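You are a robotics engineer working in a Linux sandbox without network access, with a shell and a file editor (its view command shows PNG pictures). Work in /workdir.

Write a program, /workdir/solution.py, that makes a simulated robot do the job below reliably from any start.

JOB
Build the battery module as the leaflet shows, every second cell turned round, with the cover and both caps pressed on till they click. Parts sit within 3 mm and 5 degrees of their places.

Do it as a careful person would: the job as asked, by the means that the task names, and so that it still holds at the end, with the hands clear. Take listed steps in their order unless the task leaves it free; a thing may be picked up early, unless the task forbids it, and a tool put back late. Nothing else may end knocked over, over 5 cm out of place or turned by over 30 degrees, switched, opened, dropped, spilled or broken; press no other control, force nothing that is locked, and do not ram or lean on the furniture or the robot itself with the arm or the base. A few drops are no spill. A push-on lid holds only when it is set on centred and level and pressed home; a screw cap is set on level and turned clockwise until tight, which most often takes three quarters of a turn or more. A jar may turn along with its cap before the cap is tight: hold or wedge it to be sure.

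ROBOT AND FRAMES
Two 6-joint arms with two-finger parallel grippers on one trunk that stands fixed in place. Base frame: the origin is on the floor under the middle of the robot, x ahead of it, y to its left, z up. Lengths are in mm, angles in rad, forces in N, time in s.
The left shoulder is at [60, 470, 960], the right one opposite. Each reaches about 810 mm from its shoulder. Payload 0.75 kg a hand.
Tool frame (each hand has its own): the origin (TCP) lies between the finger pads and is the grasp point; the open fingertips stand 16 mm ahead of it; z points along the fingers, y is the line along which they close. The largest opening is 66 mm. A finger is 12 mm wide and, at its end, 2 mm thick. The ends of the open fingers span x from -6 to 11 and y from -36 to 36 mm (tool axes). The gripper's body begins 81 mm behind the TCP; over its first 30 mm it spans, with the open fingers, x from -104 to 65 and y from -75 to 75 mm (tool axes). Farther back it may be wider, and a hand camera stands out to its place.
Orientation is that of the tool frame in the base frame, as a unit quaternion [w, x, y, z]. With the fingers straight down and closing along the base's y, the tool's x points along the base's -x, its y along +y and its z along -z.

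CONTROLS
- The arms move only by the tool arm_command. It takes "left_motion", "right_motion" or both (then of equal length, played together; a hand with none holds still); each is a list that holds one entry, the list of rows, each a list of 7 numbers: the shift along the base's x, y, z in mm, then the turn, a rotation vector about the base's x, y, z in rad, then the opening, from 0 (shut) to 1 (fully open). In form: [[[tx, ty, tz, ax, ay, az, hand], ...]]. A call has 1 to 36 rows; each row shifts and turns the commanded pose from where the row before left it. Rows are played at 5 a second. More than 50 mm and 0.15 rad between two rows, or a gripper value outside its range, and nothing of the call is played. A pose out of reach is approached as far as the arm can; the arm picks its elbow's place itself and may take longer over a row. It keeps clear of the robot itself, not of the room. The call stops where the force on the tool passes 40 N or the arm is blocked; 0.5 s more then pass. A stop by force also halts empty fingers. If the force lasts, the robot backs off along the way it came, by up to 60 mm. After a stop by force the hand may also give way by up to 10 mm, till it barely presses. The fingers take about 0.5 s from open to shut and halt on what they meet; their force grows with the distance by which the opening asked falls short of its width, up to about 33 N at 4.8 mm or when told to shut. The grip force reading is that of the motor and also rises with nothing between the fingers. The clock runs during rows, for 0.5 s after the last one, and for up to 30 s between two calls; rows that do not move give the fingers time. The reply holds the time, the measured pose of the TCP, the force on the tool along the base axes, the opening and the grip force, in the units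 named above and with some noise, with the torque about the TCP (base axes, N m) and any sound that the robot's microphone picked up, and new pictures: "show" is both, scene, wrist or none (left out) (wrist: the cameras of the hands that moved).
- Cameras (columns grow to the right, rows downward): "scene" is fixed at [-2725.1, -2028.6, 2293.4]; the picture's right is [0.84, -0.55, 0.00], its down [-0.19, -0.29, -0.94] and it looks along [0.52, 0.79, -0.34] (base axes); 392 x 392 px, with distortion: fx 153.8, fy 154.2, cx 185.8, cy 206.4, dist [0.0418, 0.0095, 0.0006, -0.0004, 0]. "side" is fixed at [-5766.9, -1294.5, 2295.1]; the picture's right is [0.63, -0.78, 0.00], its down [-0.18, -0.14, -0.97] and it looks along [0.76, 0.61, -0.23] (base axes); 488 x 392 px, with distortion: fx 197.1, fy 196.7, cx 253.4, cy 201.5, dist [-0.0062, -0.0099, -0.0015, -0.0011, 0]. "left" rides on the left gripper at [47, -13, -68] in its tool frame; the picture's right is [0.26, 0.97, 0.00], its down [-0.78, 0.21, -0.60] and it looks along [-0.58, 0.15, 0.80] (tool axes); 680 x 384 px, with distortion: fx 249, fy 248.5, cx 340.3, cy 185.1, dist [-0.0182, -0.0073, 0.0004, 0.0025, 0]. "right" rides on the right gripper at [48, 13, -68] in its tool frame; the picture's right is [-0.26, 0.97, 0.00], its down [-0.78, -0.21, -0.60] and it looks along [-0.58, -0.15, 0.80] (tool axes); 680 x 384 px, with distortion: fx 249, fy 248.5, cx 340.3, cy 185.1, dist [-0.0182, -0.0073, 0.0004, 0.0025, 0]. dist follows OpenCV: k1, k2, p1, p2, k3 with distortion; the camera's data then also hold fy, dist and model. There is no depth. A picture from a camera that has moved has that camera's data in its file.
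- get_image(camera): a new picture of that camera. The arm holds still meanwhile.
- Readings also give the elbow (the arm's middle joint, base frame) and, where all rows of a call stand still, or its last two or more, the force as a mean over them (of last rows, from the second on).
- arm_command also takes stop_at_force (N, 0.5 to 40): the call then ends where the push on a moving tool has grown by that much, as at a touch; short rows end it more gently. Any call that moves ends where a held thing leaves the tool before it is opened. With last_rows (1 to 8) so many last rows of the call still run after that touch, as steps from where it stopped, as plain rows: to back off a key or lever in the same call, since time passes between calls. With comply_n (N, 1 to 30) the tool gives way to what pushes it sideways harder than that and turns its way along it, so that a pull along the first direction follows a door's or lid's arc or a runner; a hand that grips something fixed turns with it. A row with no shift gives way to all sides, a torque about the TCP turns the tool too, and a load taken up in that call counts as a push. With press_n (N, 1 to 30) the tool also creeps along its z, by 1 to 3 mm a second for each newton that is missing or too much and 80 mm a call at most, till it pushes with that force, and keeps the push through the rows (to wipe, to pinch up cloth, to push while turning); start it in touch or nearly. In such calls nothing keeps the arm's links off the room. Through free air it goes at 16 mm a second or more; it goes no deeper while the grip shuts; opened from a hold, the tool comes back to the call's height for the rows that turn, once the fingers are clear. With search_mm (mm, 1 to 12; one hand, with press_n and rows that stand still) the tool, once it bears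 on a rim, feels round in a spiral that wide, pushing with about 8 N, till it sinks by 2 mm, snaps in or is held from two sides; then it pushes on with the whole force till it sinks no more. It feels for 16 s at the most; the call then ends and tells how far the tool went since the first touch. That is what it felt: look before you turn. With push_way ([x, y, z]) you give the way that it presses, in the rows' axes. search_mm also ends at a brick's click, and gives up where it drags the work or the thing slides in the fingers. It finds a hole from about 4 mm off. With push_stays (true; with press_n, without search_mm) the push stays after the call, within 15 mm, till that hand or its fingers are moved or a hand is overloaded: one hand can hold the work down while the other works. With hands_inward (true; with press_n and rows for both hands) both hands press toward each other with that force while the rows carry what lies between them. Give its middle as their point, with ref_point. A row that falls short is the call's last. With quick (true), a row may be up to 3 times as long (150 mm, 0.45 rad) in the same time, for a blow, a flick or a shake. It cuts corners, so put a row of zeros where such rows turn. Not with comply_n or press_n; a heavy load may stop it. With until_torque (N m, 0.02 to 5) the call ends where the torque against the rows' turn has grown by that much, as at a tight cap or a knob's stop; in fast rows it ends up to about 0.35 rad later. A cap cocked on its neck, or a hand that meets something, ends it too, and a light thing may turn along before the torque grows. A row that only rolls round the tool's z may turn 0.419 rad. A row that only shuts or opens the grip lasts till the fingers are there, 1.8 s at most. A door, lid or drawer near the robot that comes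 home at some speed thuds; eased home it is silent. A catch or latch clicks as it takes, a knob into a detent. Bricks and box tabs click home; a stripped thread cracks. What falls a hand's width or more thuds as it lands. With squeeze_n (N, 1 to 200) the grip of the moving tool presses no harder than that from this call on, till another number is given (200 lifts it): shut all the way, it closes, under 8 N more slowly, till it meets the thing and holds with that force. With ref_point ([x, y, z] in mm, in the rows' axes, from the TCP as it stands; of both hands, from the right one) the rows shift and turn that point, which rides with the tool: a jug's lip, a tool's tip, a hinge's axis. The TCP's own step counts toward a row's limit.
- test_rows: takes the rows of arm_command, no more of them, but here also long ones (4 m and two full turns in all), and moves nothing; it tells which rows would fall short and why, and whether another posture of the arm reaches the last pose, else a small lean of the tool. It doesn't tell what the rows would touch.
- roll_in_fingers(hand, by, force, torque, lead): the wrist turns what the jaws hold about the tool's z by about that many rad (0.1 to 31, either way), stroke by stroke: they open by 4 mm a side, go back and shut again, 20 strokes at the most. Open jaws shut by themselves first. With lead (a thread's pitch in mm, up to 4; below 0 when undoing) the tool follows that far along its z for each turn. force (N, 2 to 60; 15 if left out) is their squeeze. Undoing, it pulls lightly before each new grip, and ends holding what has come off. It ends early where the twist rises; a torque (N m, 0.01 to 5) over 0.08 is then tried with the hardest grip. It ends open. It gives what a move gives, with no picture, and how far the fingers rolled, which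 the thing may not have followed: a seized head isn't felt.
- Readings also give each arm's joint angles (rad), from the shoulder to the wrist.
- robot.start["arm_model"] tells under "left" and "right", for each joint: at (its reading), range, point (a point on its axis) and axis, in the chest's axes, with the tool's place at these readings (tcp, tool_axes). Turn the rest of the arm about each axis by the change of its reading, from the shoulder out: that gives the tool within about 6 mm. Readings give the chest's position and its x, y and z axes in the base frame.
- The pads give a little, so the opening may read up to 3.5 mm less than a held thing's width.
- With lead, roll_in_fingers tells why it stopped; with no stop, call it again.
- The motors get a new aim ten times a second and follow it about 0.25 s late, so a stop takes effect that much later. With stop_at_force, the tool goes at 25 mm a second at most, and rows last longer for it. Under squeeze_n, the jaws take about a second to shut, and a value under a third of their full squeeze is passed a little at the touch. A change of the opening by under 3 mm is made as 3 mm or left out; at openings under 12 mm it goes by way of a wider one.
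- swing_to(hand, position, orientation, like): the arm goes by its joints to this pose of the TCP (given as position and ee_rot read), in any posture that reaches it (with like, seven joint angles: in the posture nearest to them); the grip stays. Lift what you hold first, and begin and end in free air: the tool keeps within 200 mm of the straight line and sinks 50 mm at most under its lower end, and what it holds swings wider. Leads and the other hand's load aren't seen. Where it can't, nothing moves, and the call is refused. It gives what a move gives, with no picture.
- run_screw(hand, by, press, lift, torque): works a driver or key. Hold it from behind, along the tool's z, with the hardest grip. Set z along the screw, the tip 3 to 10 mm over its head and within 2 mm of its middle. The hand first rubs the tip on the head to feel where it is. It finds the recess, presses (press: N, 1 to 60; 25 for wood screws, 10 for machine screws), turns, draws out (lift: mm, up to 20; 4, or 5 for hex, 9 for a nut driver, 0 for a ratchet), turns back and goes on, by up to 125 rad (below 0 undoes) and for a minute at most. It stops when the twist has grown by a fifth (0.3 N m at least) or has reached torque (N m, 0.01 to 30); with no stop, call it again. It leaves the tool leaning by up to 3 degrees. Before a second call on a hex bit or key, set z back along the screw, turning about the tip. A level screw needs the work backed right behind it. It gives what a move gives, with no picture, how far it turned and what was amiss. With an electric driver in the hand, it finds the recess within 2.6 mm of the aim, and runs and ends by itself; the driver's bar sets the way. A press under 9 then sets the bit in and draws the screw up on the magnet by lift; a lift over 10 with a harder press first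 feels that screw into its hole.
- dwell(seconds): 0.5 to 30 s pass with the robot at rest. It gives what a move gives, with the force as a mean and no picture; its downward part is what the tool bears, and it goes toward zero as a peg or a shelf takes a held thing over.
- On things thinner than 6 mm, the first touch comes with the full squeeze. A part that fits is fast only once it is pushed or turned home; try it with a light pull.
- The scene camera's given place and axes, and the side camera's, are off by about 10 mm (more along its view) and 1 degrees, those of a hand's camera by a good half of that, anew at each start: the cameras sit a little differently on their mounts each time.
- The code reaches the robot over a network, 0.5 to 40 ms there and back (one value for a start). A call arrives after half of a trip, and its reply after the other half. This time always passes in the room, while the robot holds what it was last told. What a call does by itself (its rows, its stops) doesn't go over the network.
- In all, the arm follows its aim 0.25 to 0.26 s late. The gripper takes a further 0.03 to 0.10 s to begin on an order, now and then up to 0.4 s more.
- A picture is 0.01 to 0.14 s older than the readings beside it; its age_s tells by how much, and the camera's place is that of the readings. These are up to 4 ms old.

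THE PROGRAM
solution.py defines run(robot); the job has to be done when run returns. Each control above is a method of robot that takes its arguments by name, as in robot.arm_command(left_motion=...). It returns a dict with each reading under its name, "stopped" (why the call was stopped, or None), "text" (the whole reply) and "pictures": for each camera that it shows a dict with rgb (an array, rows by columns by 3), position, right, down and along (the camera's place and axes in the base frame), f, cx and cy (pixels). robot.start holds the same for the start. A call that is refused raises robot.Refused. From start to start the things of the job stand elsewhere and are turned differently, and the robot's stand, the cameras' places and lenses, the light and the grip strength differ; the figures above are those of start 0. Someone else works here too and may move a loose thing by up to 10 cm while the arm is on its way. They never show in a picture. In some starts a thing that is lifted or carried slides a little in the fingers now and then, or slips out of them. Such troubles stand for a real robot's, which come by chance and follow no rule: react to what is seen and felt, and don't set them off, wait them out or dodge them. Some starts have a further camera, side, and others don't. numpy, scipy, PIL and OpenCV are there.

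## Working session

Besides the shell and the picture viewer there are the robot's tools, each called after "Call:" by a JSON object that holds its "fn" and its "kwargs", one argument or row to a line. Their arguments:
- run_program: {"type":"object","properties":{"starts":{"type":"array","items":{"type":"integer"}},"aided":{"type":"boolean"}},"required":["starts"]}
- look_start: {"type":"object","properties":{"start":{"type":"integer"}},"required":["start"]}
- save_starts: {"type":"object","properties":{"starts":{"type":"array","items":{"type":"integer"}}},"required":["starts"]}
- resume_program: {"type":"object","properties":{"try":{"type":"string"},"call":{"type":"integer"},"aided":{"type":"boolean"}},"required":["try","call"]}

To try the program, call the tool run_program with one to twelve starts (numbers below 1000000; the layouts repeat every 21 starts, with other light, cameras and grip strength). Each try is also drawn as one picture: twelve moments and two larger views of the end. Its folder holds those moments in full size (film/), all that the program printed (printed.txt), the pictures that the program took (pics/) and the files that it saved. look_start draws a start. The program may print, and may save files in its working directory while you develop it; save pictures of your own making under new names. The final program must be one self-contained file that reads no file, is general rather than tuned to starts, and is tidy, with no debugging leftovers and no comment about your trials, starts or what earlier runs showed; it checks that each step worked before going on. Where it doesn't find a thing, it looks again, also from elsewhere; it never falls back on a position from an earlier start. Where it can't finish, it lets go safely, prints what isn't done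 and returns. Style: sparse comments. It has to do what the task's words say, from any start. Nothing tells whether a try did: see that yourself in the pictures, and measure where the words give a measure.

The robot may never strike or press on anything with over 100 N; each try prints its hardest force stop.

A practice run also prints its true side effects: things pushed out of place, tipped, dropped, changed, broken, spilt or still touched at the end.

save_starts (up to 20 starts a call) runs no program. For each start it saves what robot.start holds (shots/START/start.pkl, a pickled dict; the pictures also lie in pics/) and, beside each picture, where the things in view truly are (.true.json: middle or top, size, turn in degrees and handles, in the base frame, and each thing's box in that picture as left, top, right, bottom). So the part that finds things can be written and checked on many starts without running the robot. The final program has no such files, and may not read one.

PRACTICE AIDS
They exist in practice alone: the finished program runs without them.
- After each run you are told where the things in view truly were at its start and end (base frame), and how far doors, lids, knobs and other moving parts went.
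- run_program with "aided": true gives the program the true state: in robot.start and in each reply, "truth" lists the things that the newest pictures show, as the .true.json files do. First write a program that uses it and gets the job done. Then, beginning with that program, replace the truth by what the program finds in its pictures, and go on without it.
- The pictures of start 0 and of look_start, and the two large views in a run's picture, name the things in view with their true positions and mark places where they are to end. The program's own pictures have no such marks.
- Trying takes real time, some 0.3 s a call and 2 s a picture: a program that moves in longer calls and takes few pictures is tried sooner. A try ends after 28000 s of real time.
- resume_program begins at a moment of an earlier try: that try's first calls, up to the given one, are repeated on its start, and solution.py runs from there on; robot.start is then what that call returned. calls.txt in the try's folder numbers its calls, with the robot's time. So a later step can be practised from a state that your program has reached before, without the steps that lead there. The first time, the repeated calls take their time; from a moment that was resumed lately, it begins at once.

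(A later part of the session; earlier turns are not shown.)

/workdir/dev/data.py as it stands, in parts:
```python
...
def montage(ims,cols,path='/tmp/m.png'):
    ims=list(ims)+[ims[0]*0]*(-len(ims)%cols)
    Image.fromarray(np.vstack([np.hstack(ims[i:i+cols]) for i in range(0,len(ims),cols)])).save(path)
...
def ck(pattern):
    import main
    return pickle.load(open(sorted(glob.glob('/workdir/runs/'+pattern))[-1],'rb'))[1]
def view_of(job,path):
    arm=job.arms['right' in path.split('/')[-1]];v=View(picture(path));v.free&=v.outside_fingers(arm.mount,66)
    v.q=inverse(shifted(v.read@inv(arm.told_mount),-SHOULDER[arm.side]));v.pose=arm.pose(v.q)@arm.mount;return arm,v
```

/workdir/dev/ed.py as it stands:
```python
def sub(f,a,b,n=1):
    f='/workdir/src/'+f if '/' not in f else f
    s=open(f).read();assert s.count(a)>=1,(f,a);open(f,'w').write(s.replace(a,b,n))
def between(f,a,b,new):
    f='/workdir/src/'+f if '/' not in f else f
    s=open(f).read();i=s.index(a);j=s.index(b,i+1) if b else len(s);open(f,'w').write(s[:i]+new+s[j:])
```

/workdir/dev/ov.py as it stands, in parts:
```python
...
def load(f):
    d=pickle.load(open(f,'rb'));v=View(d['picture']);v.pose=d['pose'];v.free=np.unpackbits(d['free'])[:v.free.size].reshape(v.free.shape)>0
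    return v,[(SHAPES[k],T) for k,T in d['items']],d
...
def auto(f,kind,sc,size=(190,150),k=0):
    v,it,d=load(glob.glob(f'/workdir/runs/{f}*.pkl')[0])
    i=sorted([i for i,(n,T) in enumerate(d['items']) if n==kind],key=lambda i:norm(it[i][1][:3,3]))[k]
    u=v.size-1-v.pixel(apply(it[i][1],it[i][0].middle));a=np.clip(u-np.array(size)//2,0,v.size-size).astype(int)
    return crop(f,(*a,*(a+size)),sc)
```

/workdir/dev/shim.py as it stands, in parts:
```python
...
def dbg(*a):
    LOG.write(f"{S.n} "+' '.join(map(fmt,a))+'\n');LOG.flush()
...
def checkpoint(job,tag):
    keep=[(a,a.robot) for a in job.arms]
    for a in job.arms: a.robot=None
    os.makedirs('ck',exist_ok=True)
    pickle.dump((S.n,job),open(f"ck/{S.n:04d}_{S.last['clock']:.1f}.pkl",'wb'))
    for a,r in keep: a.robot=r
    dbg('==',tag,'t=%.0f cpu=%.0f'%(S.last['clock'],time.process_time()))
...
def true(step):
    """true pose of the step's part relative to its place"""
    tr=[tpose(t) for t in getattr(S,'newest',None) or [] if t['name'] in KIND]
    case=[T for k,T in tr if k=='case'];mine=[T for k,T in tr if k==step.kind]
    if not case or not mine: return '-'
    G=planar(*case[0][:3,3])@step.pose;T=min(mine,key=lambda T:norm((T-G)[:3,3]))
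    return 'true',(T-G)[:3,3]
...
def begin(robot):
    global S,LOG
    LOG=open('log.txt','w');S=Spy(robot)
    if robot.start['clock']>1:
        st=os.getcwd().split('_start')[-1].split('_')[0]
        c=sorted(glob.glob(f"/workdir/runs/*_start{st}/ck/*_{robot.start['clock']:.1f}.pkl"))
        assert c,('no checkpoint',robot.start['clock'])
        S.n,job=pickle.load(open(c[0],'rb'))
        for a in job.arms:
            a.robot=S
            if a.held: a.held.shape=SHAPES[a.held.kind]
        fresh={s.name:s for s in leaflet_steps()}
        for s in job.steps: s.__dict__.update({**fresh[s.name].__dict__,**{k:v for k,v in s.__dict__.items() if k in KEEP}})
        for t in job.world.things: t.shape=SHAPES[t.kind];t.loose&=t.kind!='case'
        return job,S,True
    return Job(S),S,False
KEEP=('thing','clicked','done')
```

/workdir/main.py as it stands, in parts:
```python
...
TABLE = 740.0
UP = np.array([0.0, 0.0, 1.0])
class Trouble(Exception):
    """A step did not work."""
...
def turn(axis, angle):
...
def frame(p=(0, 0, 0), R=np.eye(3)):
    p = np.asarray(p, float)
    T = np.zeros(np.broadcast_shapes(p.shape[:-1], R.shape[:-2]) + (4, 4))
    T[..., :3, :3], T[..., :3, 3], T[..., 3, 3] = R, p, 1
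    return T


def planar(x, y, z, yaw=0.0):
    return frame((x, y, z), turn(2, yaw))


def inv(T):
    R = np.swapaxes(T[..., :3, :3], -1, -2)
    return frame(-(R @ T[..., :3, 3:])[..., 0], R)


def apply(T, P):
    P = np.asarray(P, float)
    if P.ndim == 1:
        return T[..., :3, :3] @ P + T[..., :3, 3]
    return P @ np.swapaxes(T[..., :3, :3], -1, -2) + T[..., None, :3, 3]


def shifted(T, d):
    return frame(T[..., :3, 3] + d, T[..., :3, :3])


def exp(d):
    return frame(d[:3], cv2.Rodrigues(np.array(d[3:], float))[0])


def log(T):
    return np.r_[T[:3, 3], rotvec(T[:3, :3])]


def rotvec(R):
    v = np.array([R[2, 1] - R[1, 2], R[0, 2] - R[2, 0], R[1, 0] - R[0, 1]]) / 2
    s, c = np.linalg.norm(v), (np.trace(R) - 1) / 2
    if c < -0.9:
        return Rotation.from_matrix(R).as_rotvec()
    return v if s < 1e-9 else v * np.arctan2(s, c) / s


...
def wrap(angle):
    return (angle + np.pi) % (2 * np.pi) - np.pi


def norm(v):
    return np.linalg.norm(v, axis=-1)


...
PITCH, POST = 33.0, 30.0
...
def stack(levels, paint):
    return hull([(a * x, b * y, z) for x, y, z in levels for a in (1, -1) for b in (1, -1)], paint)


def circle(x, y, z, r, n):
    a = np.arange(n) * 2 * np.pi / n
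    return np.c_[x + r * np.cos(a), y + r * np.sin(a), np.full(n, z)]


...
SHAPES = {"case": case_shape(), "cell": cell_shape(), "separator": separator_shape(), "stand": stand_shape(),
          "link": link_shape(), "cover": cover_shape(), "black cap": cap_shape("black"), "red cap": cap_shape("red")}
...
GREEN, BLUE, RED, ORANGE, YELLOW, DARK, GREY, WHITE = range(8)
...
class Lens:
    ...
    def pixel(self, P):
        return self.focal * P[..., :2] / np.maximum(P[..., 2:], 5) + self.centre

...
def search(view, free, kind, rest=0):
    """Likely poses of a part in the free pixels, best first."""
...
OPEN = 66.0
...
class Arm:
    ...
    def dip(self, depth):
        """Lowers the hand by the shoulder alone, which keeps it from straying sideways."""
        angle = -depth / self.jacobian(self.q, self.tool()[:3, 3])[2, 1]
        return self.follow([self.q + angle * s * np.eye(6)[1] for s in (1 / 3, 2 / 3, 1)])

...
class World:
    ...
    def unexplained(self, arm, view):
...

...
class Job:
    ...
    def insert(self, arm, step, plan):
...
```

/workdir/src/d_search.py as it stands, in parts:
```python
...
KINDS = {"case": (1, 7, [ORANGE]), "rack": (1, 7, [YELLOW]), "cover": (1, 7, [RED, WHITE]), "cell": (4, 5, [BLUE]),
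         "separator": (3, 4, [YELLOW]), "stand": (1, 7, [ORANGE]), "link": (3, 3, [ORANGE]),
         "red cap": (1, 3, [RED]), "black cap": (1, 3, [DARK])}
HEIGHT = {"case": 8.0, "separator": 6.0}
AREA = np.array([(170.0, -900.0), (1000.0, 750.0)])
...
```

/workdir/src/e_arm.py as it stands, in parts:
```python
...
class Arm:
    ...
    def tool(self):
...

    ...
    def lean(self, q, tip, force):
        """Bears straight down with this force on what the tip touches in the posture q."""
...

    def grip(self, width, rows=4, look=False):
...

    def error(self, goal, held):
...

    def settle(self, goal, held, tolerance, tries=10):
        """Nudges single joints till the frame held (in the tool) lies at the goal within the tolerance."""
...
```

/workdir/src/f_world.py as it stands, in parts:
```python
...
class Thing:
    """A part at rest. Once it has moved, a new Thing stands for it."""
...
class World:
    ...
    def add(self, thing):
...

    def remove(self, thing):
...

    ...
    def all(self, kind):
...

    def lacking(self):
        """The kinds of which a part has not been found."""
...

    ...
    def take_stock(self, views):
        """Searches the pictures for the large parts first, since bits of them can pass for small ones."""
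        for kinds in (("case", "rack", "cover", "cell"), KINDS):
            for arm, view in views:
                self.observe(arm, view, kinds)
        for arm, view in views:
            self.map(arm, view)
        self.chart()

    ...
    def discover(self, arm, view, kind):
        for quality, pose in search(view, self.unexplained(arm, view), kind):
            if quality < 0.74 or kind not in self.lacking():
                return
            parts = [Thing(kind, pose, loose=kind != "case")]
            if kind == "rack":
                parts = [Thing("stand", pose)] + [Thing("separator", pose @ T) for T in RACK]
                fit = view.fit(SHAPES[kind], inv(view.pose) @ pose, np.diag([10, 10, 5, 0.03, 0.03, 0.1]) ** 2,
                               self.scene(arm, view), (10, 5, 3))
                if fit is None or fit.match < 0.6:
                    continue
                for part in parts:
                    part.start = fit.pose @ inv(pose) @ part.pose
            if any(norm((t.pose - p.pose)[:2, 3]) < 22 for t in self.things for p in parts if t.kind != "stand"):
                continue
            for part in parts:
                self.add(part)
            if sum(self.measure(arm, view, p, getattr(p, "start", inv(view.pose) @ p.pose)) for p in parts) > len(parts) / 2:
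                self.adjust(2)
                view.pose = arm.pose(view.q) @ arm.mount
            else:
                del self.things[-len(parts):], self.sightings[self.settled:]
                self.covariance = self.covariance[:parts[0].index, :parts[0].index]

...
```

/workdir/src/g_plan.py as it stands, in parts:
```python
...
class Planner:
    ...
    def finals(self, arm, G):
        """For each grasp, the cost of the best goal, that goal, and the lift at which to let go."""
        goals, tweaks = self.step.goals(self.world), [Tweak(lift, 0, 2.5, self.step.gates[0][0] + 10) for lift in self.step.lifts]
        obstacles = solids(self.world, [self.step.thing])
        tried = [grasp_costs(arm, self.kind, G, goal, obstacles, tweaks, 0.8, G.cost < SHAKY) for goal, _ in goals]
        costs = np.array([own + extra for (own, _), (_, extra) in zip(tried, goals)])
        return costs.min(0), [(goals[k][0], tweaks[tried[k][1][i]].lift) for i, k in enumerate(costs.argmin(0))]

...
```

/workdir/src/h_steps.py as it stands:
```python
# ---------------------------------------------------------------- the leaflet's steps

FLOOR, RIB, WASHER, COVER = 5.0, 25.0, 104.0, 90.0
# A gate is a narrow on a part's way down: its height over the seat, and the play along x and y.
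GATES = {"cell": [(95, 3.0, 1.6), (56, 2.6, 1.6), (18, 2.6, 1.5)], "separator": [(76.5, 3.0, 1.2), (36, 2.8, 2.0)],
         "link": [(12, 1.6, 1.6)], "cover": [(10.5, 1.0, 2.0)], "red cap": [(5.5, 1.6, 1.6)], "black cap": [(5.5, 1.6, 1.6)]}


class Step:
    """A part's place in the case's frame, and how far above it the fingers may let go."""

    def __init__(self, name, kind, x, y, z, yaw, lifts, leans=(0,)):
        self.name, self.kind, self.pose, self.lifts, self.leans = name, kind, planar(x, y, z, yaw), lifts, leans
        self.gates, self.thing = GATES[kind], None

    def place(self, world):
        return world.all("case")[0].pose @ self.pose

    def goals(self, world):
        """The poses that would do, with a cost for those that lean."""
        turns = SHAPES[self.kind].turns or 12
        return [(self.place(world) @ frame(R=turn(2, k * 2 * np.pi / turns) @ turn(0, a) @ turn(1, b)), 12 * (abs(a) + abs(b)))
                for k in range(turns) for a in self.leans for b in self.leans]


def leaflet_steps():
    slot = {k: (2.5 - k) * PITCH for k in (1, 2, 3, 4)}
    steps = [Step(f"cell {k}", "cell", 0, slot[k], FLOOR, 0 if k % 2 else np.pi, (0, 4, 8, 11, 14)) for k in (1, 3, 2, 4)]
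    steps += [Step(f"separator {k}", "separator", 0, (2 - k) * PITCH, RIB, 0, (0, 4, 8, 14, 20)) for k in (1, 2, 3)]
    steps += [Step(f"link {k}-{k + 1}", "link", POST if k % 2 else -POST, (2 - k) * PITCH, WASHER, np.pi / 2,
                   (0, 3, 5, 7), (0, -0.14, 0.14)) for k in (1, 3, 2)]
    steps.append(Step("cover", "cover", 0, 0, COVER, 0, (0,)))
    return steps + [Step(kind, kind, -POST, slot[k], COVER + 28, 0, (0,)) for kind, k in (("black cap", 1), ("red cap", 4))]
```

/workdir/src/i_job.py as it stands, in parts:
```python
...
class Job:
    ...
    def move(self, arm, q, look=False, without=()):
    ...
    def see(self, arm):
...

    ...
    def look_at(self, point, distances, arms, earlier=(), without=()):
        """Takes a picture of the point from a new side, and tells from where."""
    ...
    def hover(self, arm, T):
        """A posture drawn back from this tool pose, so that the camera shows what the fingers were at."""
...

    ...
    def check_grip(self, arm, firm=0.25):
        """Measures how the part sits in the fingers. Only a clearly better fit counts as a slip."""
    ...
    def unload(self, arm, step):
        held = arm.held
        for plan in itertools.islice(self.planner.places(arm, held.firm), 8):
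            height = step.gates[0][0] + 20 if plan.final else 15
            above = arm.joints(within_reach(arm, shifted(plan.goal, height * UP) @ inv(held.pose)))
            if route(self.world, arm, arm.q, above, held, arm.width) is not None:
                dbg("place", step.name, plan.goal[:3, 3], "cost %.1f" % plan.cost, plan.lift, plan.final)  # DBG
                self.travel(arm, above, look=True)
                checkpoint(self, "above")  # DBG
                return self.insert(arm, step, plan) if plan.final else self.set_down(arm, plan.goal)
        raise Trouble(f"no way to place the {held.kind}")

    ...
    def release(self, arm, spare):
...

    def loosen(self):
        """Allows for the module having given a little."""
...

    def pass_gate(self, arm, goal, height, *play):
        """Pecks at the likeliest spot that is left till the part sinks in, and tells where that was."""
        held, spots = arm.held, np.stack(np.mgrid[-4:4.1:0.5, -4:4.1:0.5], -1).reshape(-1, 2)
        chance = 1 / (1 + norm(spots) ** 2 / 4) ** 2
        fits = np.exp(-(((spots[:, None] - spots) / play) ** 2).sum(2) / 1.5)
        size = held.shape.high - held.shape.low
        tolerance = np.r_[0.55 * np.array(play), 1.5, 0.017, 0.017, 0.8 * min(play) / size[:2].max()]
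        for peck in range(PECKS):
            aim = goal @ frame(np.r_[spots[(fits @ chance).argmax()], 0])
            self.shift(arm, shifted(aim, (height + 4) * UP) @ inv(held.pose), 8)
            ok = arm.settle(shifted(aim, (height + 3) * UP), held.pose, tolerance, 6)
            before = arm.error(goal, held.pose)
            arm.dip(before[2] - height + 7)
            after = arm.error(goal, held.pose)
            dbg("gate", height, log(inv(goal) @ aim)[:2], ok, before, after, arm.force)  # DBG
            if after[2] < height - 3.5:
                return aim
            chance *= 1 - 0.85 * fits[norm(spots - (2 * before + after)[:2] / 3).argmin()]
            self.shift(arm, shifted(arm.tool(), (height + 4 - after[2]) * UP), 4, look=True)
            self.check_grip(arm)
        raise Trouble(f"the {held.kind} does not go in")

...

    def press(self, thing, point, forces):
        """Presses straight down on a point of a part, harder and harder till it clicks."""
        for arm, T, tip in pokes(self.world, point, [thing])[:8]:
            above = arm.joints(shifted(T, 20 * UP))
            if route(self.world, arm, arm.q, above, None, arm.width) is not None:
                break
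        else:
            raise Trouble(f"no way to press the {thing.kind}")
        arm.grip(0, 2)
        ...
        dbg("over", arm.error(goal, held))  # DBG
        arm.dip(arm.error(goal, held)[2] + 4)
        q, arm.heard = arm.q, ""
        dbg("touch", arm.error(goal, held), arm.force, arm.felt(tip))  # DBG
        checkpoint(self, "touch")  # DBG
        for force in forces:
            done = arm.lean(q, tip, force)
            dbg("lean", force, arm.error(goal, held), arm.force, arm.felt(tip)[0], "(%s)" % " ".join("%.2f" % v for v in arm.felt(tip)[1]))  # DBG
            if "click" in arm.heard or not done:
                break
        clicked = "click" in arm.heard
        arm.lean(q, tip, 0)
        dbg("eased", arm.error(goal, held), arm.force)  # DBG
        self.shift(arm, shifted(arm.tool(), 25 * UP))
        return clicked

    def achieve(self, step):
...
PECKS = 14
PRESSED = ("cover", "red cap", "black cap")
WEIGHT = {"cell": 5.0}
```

```bash
cd /workdir && cat runs/024_start8/log.txt | cut -c1-260
```

```text
386    seen tip (-0.9 -0.8 1.0) read (-0.4 0.1 1.6) cover [0.1 0.3 0.4 | 0.1 0.3 0.2] 0.85 dq [-0.3 -0.3 0.2 | -47.8 24.1 -3.3] q-aim [1.5 23.3 -2.3 | -84.3 176.5 200.2]
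387 lean 4 (7.1 6.3 6.1) (0.3 0.3 3.4) (-0.08 -1.90 1.04 0.03 -0.01 -0.03)
388    seen tip (-0.9 -0.8 0.9) read (-0.5 0.1 1.6) cover [0.2 0.3 0.4 | 0.2 0.1 0.2] 0.85 dq [-0.5 -0.9 1.6 | -5.4 -56.8 33.5] q-aim [0.1 16.7 -4.3 | -97.3 -60.9 233.0]
389 lean 8 (5.6 5.5 9.2) (-0.4 -0.4 8.0) (-0.10 -2.35 1.31 0.04 -0.01 -0.08)
390    seen tip (-0.9 -0.8 0.9) read (-1.3 -0.5 1.5) cover [0.3 0.5 0.5 | 1.1 -1.0 0.2] 0.86 dq [-0.6 -2.4 3.4 | 77.4 134.1 -313.3] q-aim [-0.8 3.8 -8.0 | 70.9 -401.6 -77.1]
391 lean 12 (-3.2 -3.1 9.9) (-1.3 -1.1 12.2) (-0.09 -3.53 1.63 0.04 -0.02 -0.10)
392    seen tip (-0.9 -0.8 0.8) read (-2.4 -1.1 1.2) cover [-0.2 0.1 0.3 | 1.5 -1.6 0.0] 0.87 dq [0.9 -2.0 1.5 | -144.1 596.8 -106.7] q-aim [-0.5 -8.7 -14.3 | -7.3 -473.1 -181.4]
393 lean 16 (13.1 11.8 19.9) (-1.8 -1.6 16.5) (-0.07 -4.12 1.74 0.03 -0.02 -0.12)
394    seen tip (-0.9 -0.8 0.8) read (-2.9 -1.9 1.1) cover [-0.4 0.0 0.0 | 2.0 -2.3 -0.0] 0.85 dq [-0.0 -3.2 3.4 | -35.8 747.5 -80.9] q-aim [-0.9 -21.0 -19.4 | 75.2 -851.2 -258.8]
395 lean 20 (5.5 5.1 20.5) (-2.0 -1.8 20.5) (-0.07 -5.07 2.06 0.03 -0.02 -0.14)
396    seen tip (-0.9 -0.8 0.7) read (-3.2 -2.3 0.9) cover [-0.6 -0.3 0.1 | 2.0 -2.3 -0.1] 0.86 dq [-0.1 -3.7 4.1 | -37.5 862.0 -129.4] q-aim [-1.5 -33.5 -24.2 | 136.8 -1268.9 -385.6]
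397 lean 24 (8.5 7.6 25.3) (-2.0 -1.8 24.0) (-0.06 -6.57 2.53 0.03 -0.03 -0.13)
398    seen tip (-0.9 -0.8 0.7) read (-3.9 -2.8 0.9) cover [-1.4 -0.8 0.0 | 2.0 -2.3 -0.2] 0.84 dq [0.3 -4.6 5.0 | -79.8 1035.8 63.7] q-aim [-1.6 -47.1 -28.5 | 166.1 -1628.2 -318.7]
399   # arm_command  heard: snap
399 lean 12 (-13.9 -12.2 13.0) (-4.0 -3.5 13.7) (-0.05 -5.16 2.01 0.02 -0.02 -0.11)
400    seen tip (-7.4 -3.1 -0.4) read (-5.7 -3.0 -2.9) cover [-0.1 -1.4 -2.9 | -1.1 1.7 2.1] 0.28 dq [1.6 2.3 1.9 | 55.3 1570.1 115.7] q-aim [1.4 -17.4 -10.0 | 81.5 480.5 -208.4]
401 lean 0 (-2.8 -1.8 1.2) (1.5 1.5 -1.3) (-0.09 -4.55 2.05 0.04 -0.02 -0.05)
402    seen tip (-3.1 1.9 1.1) read (0.1 1.7 -0.7) cover [0.5 -1.6 -2.3 | -0.7 2.8 2.5] 0.27 dq [0.2 5.0 -0.1 | 153.0 -482.4 309.4] q-aim [1.8 17.4 6.0 | -40.4 18.3 89.3]
```

```bash
cd /workdir
cat dev/t_survey.py; cat > /tmp/a.py <<'E'
import sys; sys.path.insert(0,'/workdir/dev')
from data import *
import main
job=ck('022_start8/ck/0379*')
fs=sorted(glob.glob('/workdir/runs/015_start8/pics/*.png'))[:18]
job0=pickle.load(open(sorted(glob.glob('/workdir/runs/015_start8/ck/*'))[0],'rb'))[1]
for t in job0.world.things: t.shape=SHAPES[t.kind]
job0.world.things=[t for t in job0.world.things if 'cap' not in t.kind]
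for f in fs:
    if 'scene' in f or 'side' in f: continue
    arm,v=view_of(job0,f)
    for k in ('black cap','red cap'):
        r=search(v,job0.world.unexplained(arm,v),k)
        if r: print(f[-14:],k,[('%.2f'%q,np.round(T[:2,3])) for q,T in r[:4]])
E
python3 /tmp/a.py
```

```text
from data import *
class R: pass
def report(W,truth):
    tr=[tpose(t) for t in truth if t['name'] in KIND];pairs=[];extra=[]
    for t in W.things:
        c=[(norm((T-t.pose)[:2,3]),i) for i,(k,T) in enumerate(tr) if k==t.kind]
        if c and min(c)[0]<35: pairs.append((t,tr[min(c)[1]][1],min(c)[1]))
        else: extra.append((t.kind,t.pose[:2,3].round(),round(t.seen,1)))
    A=np.array([t.pose[:2,3] for t,T,i in pairs]);B=np.array([T[:2,3] for t,T,i in pairs]);a,b=A-A.mean(0),B-B.mean(0)
    th=np.arctan2((a[:,0]*b[:,1]-a[:,1]*b[:,0]).sum(),(a*b).sum());r=a@turn(2,th)[:2,:2].T-b
    ye=[np.degrees(wrap((log(inv(T)@t.pose)[5]+th)*t.shape.turns)/max(t.shape.turns,1)) for t,T,i in pairs]
    return f'found {len(pairs)} miss {[(k,T[:2,3]) for i,(k,T) in enumerate(tr) if i not in [p[2] for p in pairs]]} extra {extra} maxerr {norm(r).max():.1f} rms {np.sqrt((r*r).mean()):.2f} yaw {np.abs(ye).max():.1f} minseen {min(t.seen for t in W.things):.1f}'
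if __name__=='__main__':
  for s in map(int,sys.argv[1:]):
    st,views,_=pickle.load(open(f'/workdir/runs/009_start{s}/log.pkl','rb'));r=R();r.start=st;t0=time.time()
    A={h:Arm(r,h) for h in SHOULDER};W=World(list(A.values()));truth={};vs=[]
    for h,rep in views:
        a=A[h];a.take(rep);n=set(W.things);vs.append((a,a.view()))
        for t in rep['truth']: truth[(t['name'],tuple(t['centre']))]=t
        if os.environ.get('V'): print(h[0],'+',[t.kind for t in W.things if t not in n],'-',[t.kind for t in n if t not in W.things],len(W.sightings),round(time.time()-t0,1))
    W.take_stock(vs)
    print(s,report(W,truth.values()),'past',len(W.past),f'{time.time()-t0:.1f}s')
    if os.environ.get('V'):
        for a in A.values(): print(a.errors*np.r_[1,1,1,[1e3]*9,1,1,1,1e3,1e3,1e3])
        Image.fromarray(np.uint8(np.clip(128+W.mat*40,0,255))[::-1,::-1]).resize((960,468)).save('/tmp/m.png')
s/000_left.png black cap [('0.83', array([445., 458.]))]
s/000_left.png red cap [('0.93', array([406., 240.]))]
s/003_left.png black cap [('0.77', array([449., 458.])), ('0.62', array([180., 499.]))]
s/003_left.png red cap [('0.95', array([406., 240.]))]
s/005_left.png black cap [('0.83', array([448., 461.])), ('0.76', array([180., 197.])), ('0.74', array([179., 211.])), ('0.74', array([182., 181.]))]
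s/005_left.png red cap [('0.95', array([405., 241.]))]
s/006_left.png black cap [('0.86', array([447., 468.]))]
s/006_left.png red cap [('0.72', array([406., 242.]))]
s/009_left.png black cap [('0.89', array([448., 467.]))]
s/009_left.png red cap [('0.99', array([405., 241.]))]
s/011_left.png black cap [('0.86', array([444., 462.]))]
s/012_left.png black cap [('0.88', array([448., 461.]))]
s/012_left.png red cap [('0.95', array([405., 241.]))]
/016_right.png black cap [('0.71', array([ 174., -439.])), ('0.66', array([ 169., -510.])), ('0.66', array([ 165., -467.]))]
/017_right.png black cap [('0.79', array([ 173., -274.])), ('0.78', array([ 173., -161.])), ('0.77', array([ 175., -249.])), ('0.76', array([ 176., -233.]))]
/020_right.png red cap [('0.68', array([405., 242.]))]
```

```bash
cd /workdir && cat > /tmp/e.py <<'E'
import sys; sys.path.insert(0,'/workdir/dev')
from ed import *
sub('f_world.py','''        for quality, pose in search(view, self.unexplained(arm, view), kind):
            if quality < 0.74 or kind not in self.lacking():
                return
''','''        free = self.unexplained(arm, view)
        for quality, pose in search(view, free, kind):
            if quality < 0.74 or kind not in self.lacking():
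                return
            if kind in SMALL and not on_mat(view, free, SHAPES[kind], pose):
                continue
''')
sub('f_world.py','''        for kinds in (("case", "rack", "cover", "cell"), KINDS):''','''        for kinds in (("case", "rack", "cover", "cell"), KINDS):''')
sub('d_search.py','HEIGHT =','SMALL = ("link", "red cap", "black cap")\nHEIGHT =')
open('/workdir/src/d_search.py','a').write('''

def on_mat(view, free, shape, pose):
    """Whether the mat shows all round a small part."""
    x, y, _ = apply(pose, shape.middle)
    u = view.pixel(apply(inv(view.pose), circle(x, y, TABLE, norm(shape.high - shape.low) / 2 + 12, 40)))
    u = np.rint(u[((u > 0) & (u < view.size - 1)).all(1)]).astype(int)
    hues = view.hues[u[:, 1], u[:, 0]][free[u[:, 1], u[:, 0]]]
    return len(hues) > 12 and (hues == GREEN).mean() > 0.68
''')
open('/workdir/src/h_steps.py','w').write('''# ---------------------------------------------------------------- the leaflet's steps

FLOOR, RIB, WASHER, COVER, HOLE = 5.0, 25.0, 104.0, 92.5, 27.8
# A narrow on a part's way down: its height over the seat, the play along x and y, and the drop that shows it is passed.
Gate = namedtuple("Gate", "height x y drop", defaults=[3.5])
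GATES = {"cell": [Gate(95, 3.0, 1.6), Gate(56, 2.6, 1.6), Gate(18, 2.6, 1.5)],
         "separator": [Gate(76.5, 3.0, 1.2), Gate(36, 2.8, 2.0)], "link": [Gate(12, 1.6, 1.6)],
         "cover": [Gate(8, 1.0, 2.0, 2.5)], "red cap": [Gate(5.2, 1.6, 1.6, -9)], "black cap": [Gate(5.2, 1.6, 1.6, -9)]}
CLICKING = ("cover", "red cap", "black cap")


class Step:
    """A part's place in the case's frame, and how far above it the fingers may let go.

    A part that sits on others follows them where they are a little off.
    """

    def __init__(self, name, kind, x, y, z, yaw, lifts=(0,), leans=(0,), on=()):
        self.name, self.kind, self.pose, self.lifts, self.leans, self.on = name, kind, planar(x, y, z, yaw), lifts, leans, on
        self.gates, self.thing, self.clicked, self.done = GATES[kind], None, False, False

    def place(self, world):
        return world.all("case")[0].pose @ self.pose

    def seat(self, world):
        place, shift = self.place(world), np.zeros(3)
        for step in self.on:
            point = np.r_[self.pose[0, 3], step.pose[1, 3] if len(self.on) > 1 else self.pose[1, 3], self.pose[2, 3]]
            shift += apply(step.thing.pose @ inv(step.pose), point) - apply(place @ inv(self.pose), point)
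        return shifted(place, np.clip(shift / max(len(self.on), 1), -2.5, 2.5) * (1, 1, 0))

    def goals(self, world):
        """The poses that would do, with a cost for those that lean."""
        turns = SHAPES[self.kind].turns or 12
        return [(self.seat(world) @ frame(R=turn(2, k * 2 * np.pi / turns) @ turn(0, a) @ turn(1, b)), 12 * (abs(a) + abs(b)))
                for k in range(turns) for a in self.leans for b in self.leans]

    def offset(self, world):
        """How far the part is from its place, in mm and rad, and how far it stands proud of it."""
        T = inv(self.place(world)) @ self.thing.pose
        yaw, turns = np.arctan2(T[1, 0], T[0, 0]), self.thing.shape.turns
        T = T @ planar(0, 0, 0, (wrap(yaw * turns) / turns if turns else 0) - yaw)
        shift = apply(T, self.thing.shape.middle) - self.thing.shape.middle
        return norm(shift), norm(rotvec(T[:3, :3])), shift[2]


def leaflet_steps():
    slot = {k: (2.5 - k) * PITCH for k in (1, 2, 3, 4)}
    cells = {k: Step(f"cell {k}", "cell", 0, slot[k], FLOOR, 0 if k % 2 else np.pi, (0, 4, 8, 11, 14)) for k in (1, 3, 2, 4)}
    separators = [Step(f"separator {k}", "separator", 0, (2 - k) * PITCH, RIB, 0, (0, 4, 8, 14, 20)) for k in (1, 2, 3)]
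    links = [Step(f"link {k}-{k + 1}", "link", POST if k % 2 else -POST, (2 - k) * PITCH, WASHER, np.pi / 2,
                  (0, 3, 5, 7), (0, -0.14, 0.14), (cells[k], cells[k + 1])) for k in (1, 3, 2)]
    cover = Step("cover", "cover", 0, 0, COVER, 0)
    caps = [Step(kind, kind, -POST, slot[k], COVER + HOLE, 0, on=(cover,)) for kind, k in (("black cap", 1), ("red cap", 4))]
    return [*cells.values(), *separators, *links, cover, *caps]
''')
between('i_job.py','    def pass_gate(self','    def press(self','''    def pass_gate(self, arm, goal, gate):
        """Pecks at the likeliest spot that is left till the part sinks in, and tells where that was."""
        held, spots = arm.held, np.stack(np.mgrid[-4:4.1:0.5, -4:4.1:0.5], -1).reshape(-1, 2)
        height, play = gate.height, np.array([gate.x, gate.y])
        chance = 1 / (1 + norm(spots) ** 2 / 4) ** 2
        fits = np.exp(-(((spots[:, None] - spots) / play) ** 2).sum(2) / 1.5)
        size = held.shape.high - held.shape.low
        tolerance = np.r_[0.55 * play, 1.5, 0.017, 0.017, 0.8 * play.min() / size[:2].max() if held.shape.turns else 0.3]
        for peck in range(PECKS):
            aim = goal @ frame(np.r_[spots[(fits @ chance).argmax()], 0])
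            self.shift(arm, shifted(aim, (height + 4) * UP) @ inv(held.pose), 8)
            ok = arm.settle(shifted(aim, (height + 3) * UP), held.pose, tolerance, 6)
            before = arm.error(goal, held.pose)
            arm.dip(before[2] - height + 7)
            after = arm.error(goal, held.pose)
            dbg("gate", height, log(inv(goal) @ aim)[:2], ok, before, after, arm.force)  # DBG
            if after[2] < height - gate.drop:
                return aim
            chance *= 1 - 0.85 * fits[norm(spots - (2 * before + after)[:2] / 3).argmin()]
            self.shift(arm, shifted(arm.tool(), (height + 4 - after[2]) * UP), 4, look=True)
            self.check_grip(arm)
        raise Trouble(f"the {held.kind} does not go in")

    def insert(self, arm, step, plan):
        held, own = arm.held, inv(step.seat(self.world)) @ plan.goal
        self.check_grip(arm)
        self.see(arm)
        goal = step.seat(self.world) @ own
        for gate in step.gates:
            if gate.height > plan.lift:
                goal = self.pass_gate(arm, goal, gate)
        if step.kind not in CLICKING and arm.error(goal, held.pose)[2] > plan.lift + 1:
            self.shift(arm, shifted(goal, plan.lift * UP) @ inv(held.pose), 6)
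        dbg("end", arm.error(goal, held.pose), arm.force)  # DBG
        checkpoint(self, "down")  # DBG
        if step.kind in CLICKING:
            goal = shifted(goal, max(arm.error(goal, held.pose)[2], 0) * UP)
        self.release(arm, 3)
        self.loosen()
        step.thing = self.world.add(Thing(held.kind, goal, (1, 1, 1.2, 0.02, 0.02, 0.02), loose=False))
        T = arm.tool()
        self.shift(arm, shifted(T, 25 * UP))
        self.move(arm, self.hover(arm, T))
        arm.grip(OPEN, 3, look=True)
        view = self.see(arm)
        dbg("placed", step.thing in view.measured, log(inv(step.seat(self.world) @ own) @ step.thing.pose), true(step))  # DBG

''')
sub('i_job.py','''if "click" in arm.heard or not done''','''if "snap" in arm.heard or not done''')
sub('i_job.py','''clicked = "click" in''','''clicked = "snap" in''')
sub('i_job.py','step.gates[0][0] + 20','step.gates[0].height + 20')
sub('g_plan.py','self.step.gates[0][0] + 10','self.step.gates[0].height + 10')
sub('i_job.py','PRESSED = ("cover", "red cap", "black cap")\n','')
sub('/workdir/dev/shim.py','''        for s in job.steps: s.__dict__.update({**fresh[s.name].__dict__,**{k:v for k,v in s.__dict__.items() if k in KEEP}})
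''','''        for s in job.steps: fresh[s.name].__dict__.update({k:v for k,v in s.__dict__.items() if k in KEEP})
        job.steps=list(fresh.values())
''')
E
python3 /tmp/e.py && python3 dev/build.py && cat > solution.py <<'E'
import sys
sys.path.insert(0,'/workdir/dev')
from shim import *
def run(robot):
    job,S,resumed=begin(robot)
    try:
        W=job.world
        W.remove(W.all('black cap')[0])
        step=job.steps[10];th=step.thing
        dbg(job.press(th,apply(th.pose,(0,0,51)),(6,12,16,20,23,26,28,30)))
        W.remove(th);step.thing=th=W.add(Thing('cover',step.place(W),(1,1,1,.01,.01,.01),loose=False))
        job.look_at(apply(th.pose,(0,0,30)),(170,),job.arms[1:],without=[th])
        dbg(step.offset(W),true(step))
        job.look_at(np.array([440,450,750.]),(250,),job.arms[:1])
        for step in job.steps[11:]:
            job.achieve(step);th=step.thing
            dbg(job.press(th,apply(th.pose,(0,0,22)),(3,6,9,12,16,20,23,26,28,30)))
            W.remove(th);step.thing=th=W.add(Thing(th.kind,step.seat(W),(1,1,2,.02,.02,.02),loose=False))
            job.look_at(apply(th.pose,(0,0,10)),(120,),job.arms,without=[th])
            dbg(step.offset(W),true(step))
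    except Exception: dbg(traceback.format_exc());print(traceback.format_exc()[-60:])
E
python3 dev/t_survey.py 4 8 9 10 14 19
```

```text
4 found 15 miss [] extra [] maxerr 1.8 rms 0.67 yaw 0.6 minseen 2.4 past 0 6.9s
8 found 15 miss [] extra [] maxerr 1.4 rms 0.57 yaw 0.4 minseen 1.6 past 1 5.8s
9 found 15 miss [] extra [] maxerr 1.9 rms 0.65 yaw 0.5 minseen 1.6 past 0 5.2s
10 found 15 miss [] extra [] maxerr 1.3 rms 0.51 yaw 1.0 minseen 1.8 past 0 5.8s
14 found 15 miss [] extra [] maxerr 1.8 rms 0.68 yaw 0.6 minseen 1.6 past 0 5.3s
19 found 14 miss [('black cap', array([688., 250.]))] extra [] maxerr 2.1 rms 0.71 yaw 0.4 minseen 2.3 past 2 6.4s
```

Call:
{"fn": "resume_program", "kwargs": {
  "try": "022_start8",
  "call": 379,
  "aided": true
}}

```text
start 8: the program ran to its end; ended at 1200 s after 95 calls; force stops 1, the hardest at 40 N; side effects: none; picture: runs/025_start8/film.png
truly, at the start (base frame, mm): slim prismatic cell middle [412.0, -11.0, 795.0], turned -15.0 degrees; slim prismatic cell middle [575.0, 108.0, 795.0], turned 70.0 degrees; slim prismatic cell middle [629.0, 236.0, 795.0], turned -98.0 degrees; slim prismatic cell middle [627.0, 345.0, 795.0], turned -74.0 degrees; cell separator middle [570.0, -245.0, 792.0], turned -96.0 degrees; push-on link middle [322.0, -140.0, 748.0], turned -84.0 degrees; cell separator middle [564.0, -305.0, 792.0], turned -96.0 degrees; push-on link middle [534.0, -512.0, 748.0], turned -28.0 degrees; cell separator middle [557.0, -365.0, 792.0], turned -96.0 degrees; push-on link middle [378.0, -391.0, 748.0], turned -12.0 degrees; module cover middle [709.0, -492.0, 765.0], turned 171.0 degrees; black terminal cap middle [440.0, 466.0, 751.0], turned 141.0 degrees; red terminal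 cap middle [401.0, 245.0, 751.0], turned 134.0 degrees; module case middle [505.0, -50.0, 798.0], turned -90.0 degrees; separator stand middle [564.0, -305.0, 755.0], turned -96.0 degrees
truly, at the end (base frame, mm): slim prismatic cell middle [505.0, -67.0, 808.0], turned -90.0 degrees; slim prismatic cell middle [505.0, -99.0, 808.0], turned 90.0 degrees; slim prismatic cell middle [504.0, -34.0, 808.0], turned 90.0 degrees; slim prismatic cell middle [504.0, -1.0, 808.0], turned -90.0 degrees; cell separator middle [505.0, -50.0, 819.0], turned -91.0 degrees; cell separator middle [505.0, -83.0, 819.0], turned -90.0 degrees; module cover middle [505.0, -50.0, 866.0], turned -90.0 degrees; black terminal cap middle [475.0, 0.0, 879.0], turned -66.0 degrees; red terminal cap middle [475.0, -99.0, 878.0], turned -124.0 degrees; module case middle [505.0, -50.0, 798.0], turned -90.0 degrees; separator stand middle [564.0, -303.0, 755.0], turned -96.0 degrees; leaflet middle [839.0, -92.0, 873.0], turned -85.0 degrees
```

```bash
cd /workdir && cat runs/025_start8/log.txt | cut -c1-200
```

```text
381 press right 25.00 [0.7 0.6 1.1 | 4.5 55.3 0.6]
385 over [0.7 -0.2 5.1 | 0.4 -0.4 0.2]
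386 touch [0.5 0.4 1.7 | 0.5 -0.2 0.2] (-3.6 -2.2 -0.7) (0.4 0.5 0.8) [-0.1 -2.0 0.9 | 1.6 -0.5 -1.0]
386 == touch t=956 cpu=1
387 lean 6 [-0.1 -0.2 1.7 | 0.4 -0.1 0.2] (0.8 0.0 4.7) (0.1 0.1 5.1) (-0.05 -3.07 1.23 0.02 -0.01 -0.00)
388 lean 12 [-1.3 -0.8 1.5 | 0.3 -0.0 0.4] (14.9 12.4 15.4) (0.7 0.6 9.2) (-0.05 -6.03 2.26 0.02 -0.03 -0.03)
389   # arm_command  heard: snap
389 lean 16 [-2.9 -2.7 -2.7 | -0.4 0.7 0.3] (-4.8 -5.4 12.6) (-1.6 -1.4 14.9) (-0.03 -6.44 2.34 0.02 -0.03 -0.04)
390 eased [0.2 1.5 0.4 | 0.6 0.0 0.2] (-7.2 -7.0 0.8)
391 True
393 0.56 0.01 0.27 true (0.0 0.0 -0.5)
397 == black cap t=990 cpu=2
397 pick black cap left (447.3 455.5 740.0) cost 0.6 0 0 8 30 True tilt 30 24
404 at pick [0.9 0.2 -0.3 | 0.2 -0.1 0.1]
405 width 22.60 [0.9 0.2 -0.2 | 0.2 -0.1 0.1]
406 grip 1.00 72 [-0.1 0.1 0.7 | 0.2 0.5 -0.0]
406 == black cap t=1010 cpu=4
406 place black cap (475.8 -13.3 868.3) cost 0.4 0 True
408 == above t=1024 cpu=4
408 grip 0.98 83 [0.0 -0.1 0.1 | 0.0 0.1 0.0]
411 gate 5.20 (0.0 0.0) True [0.3 0.2 8.4 | 0.0 0.1 0.2] [0.1 0.2 5.5 | -0.0 0.0 0.1] (4.3 -5.3 2.6)
411 end [0.1 0.2 5.5 | -0.0 0.0 0.1] (4.3 -5.3 2.6)
411 == down t=1029 cpu=5
415 placed True [-0.2 -0.5 7.6 | -0.3 -0.4 0.1] true (0.0 0.5 -1.3)
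415 == black cap t=1036 cpu=6
419 press right 30.00 [0.8 0.6 1.1 | 4.5 48.8 0.5]
420 over [-1.1 -0.8 4.2 | -0.1 0.4 0.2]
421 touch [-1.0 -0.5 -2.9 | -0.3 0.6 0.2] (7.2 7.1 1.5) (1.1 1.3 -0.9) [0.0 -0.8 0.3 | -0.1 -0.2 -0.1]
421 == touch t=1058 cpu=6
422 lean 3 [-1.9 -0.9 -3.4 | -0.4 0.9 0.1] (-3.7 -3.7 1.0) (-0.9 -0.9 3.9) (-0.05 -0.34 0.32 0.02 -0.00 -0.00)
423 lean 6 [-2.7 -1.0 -3.6 | -0.6 0.9 0.4] (2.9 2.6 4.7) (-1.3 -1.4 6.9) (-0.07 0.03 0.21 0.03 -0.00 -0.04)
424 lean 9 [-4.3 -1.4 -4.0 | -0.9 1.0 0.5] (4.3 5.4 7.9) (-1.4 -1.4 8.8) (0.00 -0.75 0.27 0.00 -0.00 -0.05)
425 lean 12 [-6.7 -0.8 -4.3 | -1.0 1.3 0.4] (7.3 8.8 11.7) (-1.6 -1.4 11.1) (0.10 -2.48 0.62 -0.04 -0.01 -0.02)
426 lean 16 [-7.8 -1.9 -4.5 | -1.1 1.8 0.4] (-2.0 -0.1 14.3) (-3.2 -3.1 16.8) (0.11 -3.55 0.87 -0.04 -0.01 -0.01)
427 lean 20 [-8.3 -2.6 -4.7 | -1.3 2.0 0.5] (0.7 2.7 19.1) (-4.0 -4.0 21.9) (0.08 -4.08 1.13 -0.03 -0.02 -0.06)
428 lean 23 [-8.3 -2.9 -4.7 | -1.3 2.0 0.5] (13.7 16.4 27.7) (-3.9 -3.9 24.6) (0.08 -4.99 1.50 -0.03 -0.02 -0.09)
429 lean 26 [-9.3 -3.8 -4.7 | -1.6 2.2 0.3] (2.3 4.4 27.0) (-5.1 -5.2 28.7) (0.12 -5.56 1.57 -0.05 -0.02 -0.06)
430 lean 28 [-9.9 -4.5 -4.8 | -1.8 2.5 0.4] (-1.5 -0.1 28.1) (-6.1 -6.3 32.0) (0.13 -5.53 1.44 -0.05 -0.02 -0.06)
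431   # arm_command stopped in row 5 (right hand): the force on the tool passed its limit at 40 N (the reading stopped in row 5 (right hand): the force on the tool passed its limit at 40 N (the readin
431 lean 30 [-9.7 -6.5 -5.1 | -2.5 2.2 0.6] (-8.9 -10.7 -1.4) (-1.5 -1.5 6.1) (-0.03 -2.56 0.98 0.01 -0.01 -0.03)
432 eased [-2.8 2.7 1.2 | 0.6 0.6 0.2] (-5.3 -5.1 -3.0)
433 False
437 1.32 0.02 1.27 true (0.0 0.5 -0.3)
437 == red cap t=1093 cpu=7
437 pick red cap left (405.3 234.5 740.0) cost 2.1 0 0 8 30 True tilt 50 24
444 at pick [1.4 -1.1 0.3 | -0.1 -0.6 -0.0]
445 width 22.20 [1.5 -1.0 0.3 | -0.1 -0.7 -0.0]
446 grip 0.72 87 [-0.7 -0.2 0.5 | -0.3 -1.1 -0.0]
446 == red cap t=1124 cpu=10
446 place red cap (474.4 -112.1 868.4) cost 0.8 0 True
448 == above t=1136 cpu=10
448 slip? 0.58 0.81
448 grip 0.81 83 [-3.2 -0.3 -1.5 | 0.3 -4.8 -0.1]
453 gate 5.20 (0.0 0.0) True [0.1 -0.3 8.7 | 0.1 -0.7 -0.8] [0.1 -0.3 5.0 | 0.2 -1.1 -1.1] (-1.8 0.5 1.6)
453 end [0.1 -0.3 5.0 | 0.2 -1.1 -1.1] (-1.8 0.5 1.6)
453 == down t=1147 cpu=11
457 placed True [-0.2 -0.4 1.8 | 0.1 -2.1 -0.1] true (0.0 0.5 -0.3)
457 == red cap t=1154 cpu=11
460 press right 15.00 [0.7 0.6 1.2 | 4.5 63.2 0.5]
461 over [0.2 -0.5 7.0 | 0.0 0.2 0.0]
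462 touch [0.5 -0.1 -0.6 | -0.3 0.6 0.1] (0.0 1.0 1.4) (0.3 0.3 1.3) [0.0 -0.4 0.1 | -0.3 -0.1 0.1]
462 == touch t=1170 cpu=12
463 lean 3 [0.5 -0.1 -0.7 | -0.3 0.6 0.1] (5.7 5.1 4.1) (0.3 0.2 2.4) (0.02 -0.82 0.22 -0.01 -0.00 -0.00)
464 lean 6 [-0.3 -0.7 -0.8 | -0.5 0.8 0.1] (1.3 1.5 4.8) (-0.5 -0.4 6.1) (0.02 -0.97 0.26 -0.01 -0.00 0.00)
465 lean 9 [-0.2 -0.5 -1.0 | -0.4 0.7 0.1] (9.0 7.9 11.6) (0.3 0.3 7.5) (0.02 -2.11 0.63 -0.01 -0.01 0.00)
466 lean 12 [-0.7 -0.9 -1.1 | -0.5 0.8 0.1] (0.3 0.6 9.3) (-0.2 -0.2 11.0) (0.02 -3.03 0.90 -0.01 -0.01 0.00)
467 lean 16 [-1.2 -1.4 -1.4 | -0.6 1.0 0.0] (-1.8 -1.1 13.1) (-0.6 -0.5 15.3) (0.01 -3.76 1.14 -0.00 -0.01 0.00)
468 lean 20 [-1.4 -1.5 -1.7 | -0.7 1.1 0.3] (7.5 6.6 20.5) (-1.0 -0.8 20.2) (0.00 -3.70 1.15 0.00 -0.01 -0.05)
469   # arm_command  heard: snap
469 lean 23 [-1.1 -1.1 -2.6 | -0.6 1.1 0.2] (3.0 3.3 19.5) (-0.7 -0.6 23.0) (-0.05 -3.17 1.12 0.02 -0.01 -0.09)
470 eased [1.1 0.4 -0.1 | -0.4 0.8 -0.2] (-10.9 -9.2 -1.8)
471 True
474 0.78 0.01 0.70 true (0.0 0.5 -1.3)
```

```bash
cd /workdir && ls runs/025_start8/ov/*.jpg | xargs -n1 basename | tr '\n' ' '; cat dev/ov.py; python3 - <<'E'
import pickle,glob
for n in ('0408_see','0415_see','0437_see','0457_see','0474_see'):
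    d=pickle.load(open(f'/workdir/runs/025_start8/ov/{n}.pkl','rb'))
    for t in d['truth']:
        if 'cap' in t['name'] or 'cover' in t['name']: print(n,{k:v for k,v in t.items() if k not in('box','boxes')})
E
```

```text
0393_see.jpg 0397_see.jpg 0399_see.jpg 0406_grip.jpg 0408_grip.jpg 0408_see.jpg 0415_see.jpg 0437_see.jpg 0441_see.jpg 0446_grip.jpg 0448_grip.jpg 0448_see.jpg 0457_see.jpg 0474_see.jpg from data import *
import glob
def load(f):
    d=pickle.load(open(f,'rb'));v=View(d['picture']);v.pose=d['pose'];v.free=np.unpackbits(d['free'])[:v.free.size].reshape(v.free.shape)>0
    return v,[(SHAPES[k],T) for k,T in d['items']],d
def crop(f,roi,sc,items=None):
    v,it,d=load(glob.glob(f'/workdir/runs/{f}*.pkl')[0]);it=items or it
    a=cv2.resize(np.uint8(v.image)[::-1,::-1][roi[1]:roi[3],roi[0]:roi[2]],None,fx=sc,fy=sc,interpolation=cv2.INTER_CUBIC)
    return np.hstack([a,overlay(v,it,sc,roi)])
if __name__=='__main__':
    sc=int(sys.argv[1]);montage([crop(x.split(':')[0],list(map(int,x.split(':')[1].split(','))),sc) for x in sys.argv[2:]],1)
def auto(f,kind,sc,size=(190,150),k=0):
    v,it,d=load(glob.glob(f'/workdir/runs/{f}*.pkl')[0])
    i=sorted([i for i,(n,T) in enumerate(d['items']) if n==kind],key=lambda i:norm(it[i][1][:3,3]))[k]
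    u=v.size-1-v.pixel(apply(it[i][1],it[i][0].middle));a=np.clip(u-np.array(size)//2,0,v.size-size).astype(int)
    return crop(f,(*a,*(a+size)),sc)
0408_see {'name': 'module cover', 'centre': [505.0, -50.0, 866.0], 'size': [152.0, 107.0, 51.0], 'yaw': -90.0, 'tilt': 0, 'foot_top_z': [840.0, 891.0]}
0408_see {'name': 'black terminal cap', 'centre': [477.0, 1.0, 903.0], 'size': [24.0, 24.0, 22.0], 'yaw': -74.0, 'tilt': 1, 'foot_top_z': [892.0, 915.0]}
0408_see {'name': 'red terminal cap', 'centre': [401.0, 245.0, 751.0], 'size': [24.0, 24.0, 22.0], 'yaw': 134.0, 'tilt': 0, 'foot_top_z': [740.0, 762.0]}
0415_see {'name': 'module cover', 'centre': [505.0, -50.0, 866.0], 'size': [152.0, 107.0, 51.0], 'yaw': -90.0, 'tilt': 0, 'foot_top_z': [840.0, 891.0]}
0415_see {'name': 'black terminal cap', 'centre': [475.0, 0.0, 882.0], 'size': [24.0, 24.0, 22.0], 'yaw': -75.0, 'tilt': 22, 'foot_top_z': [867.0, 898.0]}
0415_see {'name': 'red terminal cap', 'centre': [401.0, 245.0, 751.0], 'size': [24.0, 24.0, 22.0], 'yaw': 134.0, 'tilt': 0, 'foot_top_z': [740.0, 762.0]}
0437_see {'name': 'module cover', 'centre': [505.0, -50.0, 866.0], 'size': [152.0, 107.0, 51.0], 'yaw': -90.0, 'tilt': 0, 'foot_top_z': [840.0, 891.0]}
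0437_see {'name': 'black terminal cap', 'centre': [475.0, 0.0, 879.0], 'size': [24.0, 24.0, 22.0], 'yaw': -66.0, 'tilt': 0, 'foot_top_z': [868.0, 890.0]}
0437_see {'name': 'red terminal cap', 'centre': [401.0, 245.0, 751.0], 'size': [24.0, 24.0, 22.0], 'yaw': 134.0, 'tilt': 0, 'foot_top_z': [740.0, 762.0]}
0457_see {'name': 'module cover', 'centre': [505.0, -50.0, 866.0], 'size': [152.0, 107.0, 51.0], 'yaw': -90.0, 'tilt': 0, 'foot_top_z': [840.0, 891.0]}
0457_see {'name': 'black terminal cap', 'centre': [475.0, 0.0, 879.0], 'size': [24.0, 24.0, 22.0], 'yaw': -66.0, 'tilt': 0, 'foot_top_z': [868.0, 890.0]}
0457_see {'name': 'red terminal cap', 'centre': [475.0, -99.0, 879.0], 'size': [24.0, 24.0, 22.0], 'yaw': -124.0, 'tilt': 0, 'foot_top_z': [868.0, 890.0]}
0474_see {'name': 'module cover', 'centre': [505.0, -50.0, 866.0], 'size': [152.0, 107.0, 51.0], 'yaw': -90.0, 'tilt': 0, 'foot_top_z': [840.0, 891.0]}
0474_see {'name': 'black terminal cap', 'centre': [475.0, 0.0, 879.0], 'size': [24.0, 24.0, 22.0], 'yaw': -66.0, 'tilt': 0, 'foot_top_z': [868.0, 890.0]}
0474_see {'name': 'red terminal cap', 'centre': [475.0, -99.0, 878.0], 'size': [24.0, 24.0, 22.0], 'yaw': -124.0, 'tilt': 0, 'foot_top_z': [867.0, 889.0]}
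```

```bash
cd /workdir/dev && python3 - <<'E'
from ov import *
ims=[auto('025_start8/ov/'+f,k,3,(110,100)) for f,k in (('0406_grip','black cap'),('0408_grip','black cap'),('0415','black cap'),('0437','black cap'),('0446','red cap'),('0448_grip','red cap'),('0457','red cap'),('0474','red cap'))]
montage(ims,2)
E
```

```text
(no output)
```

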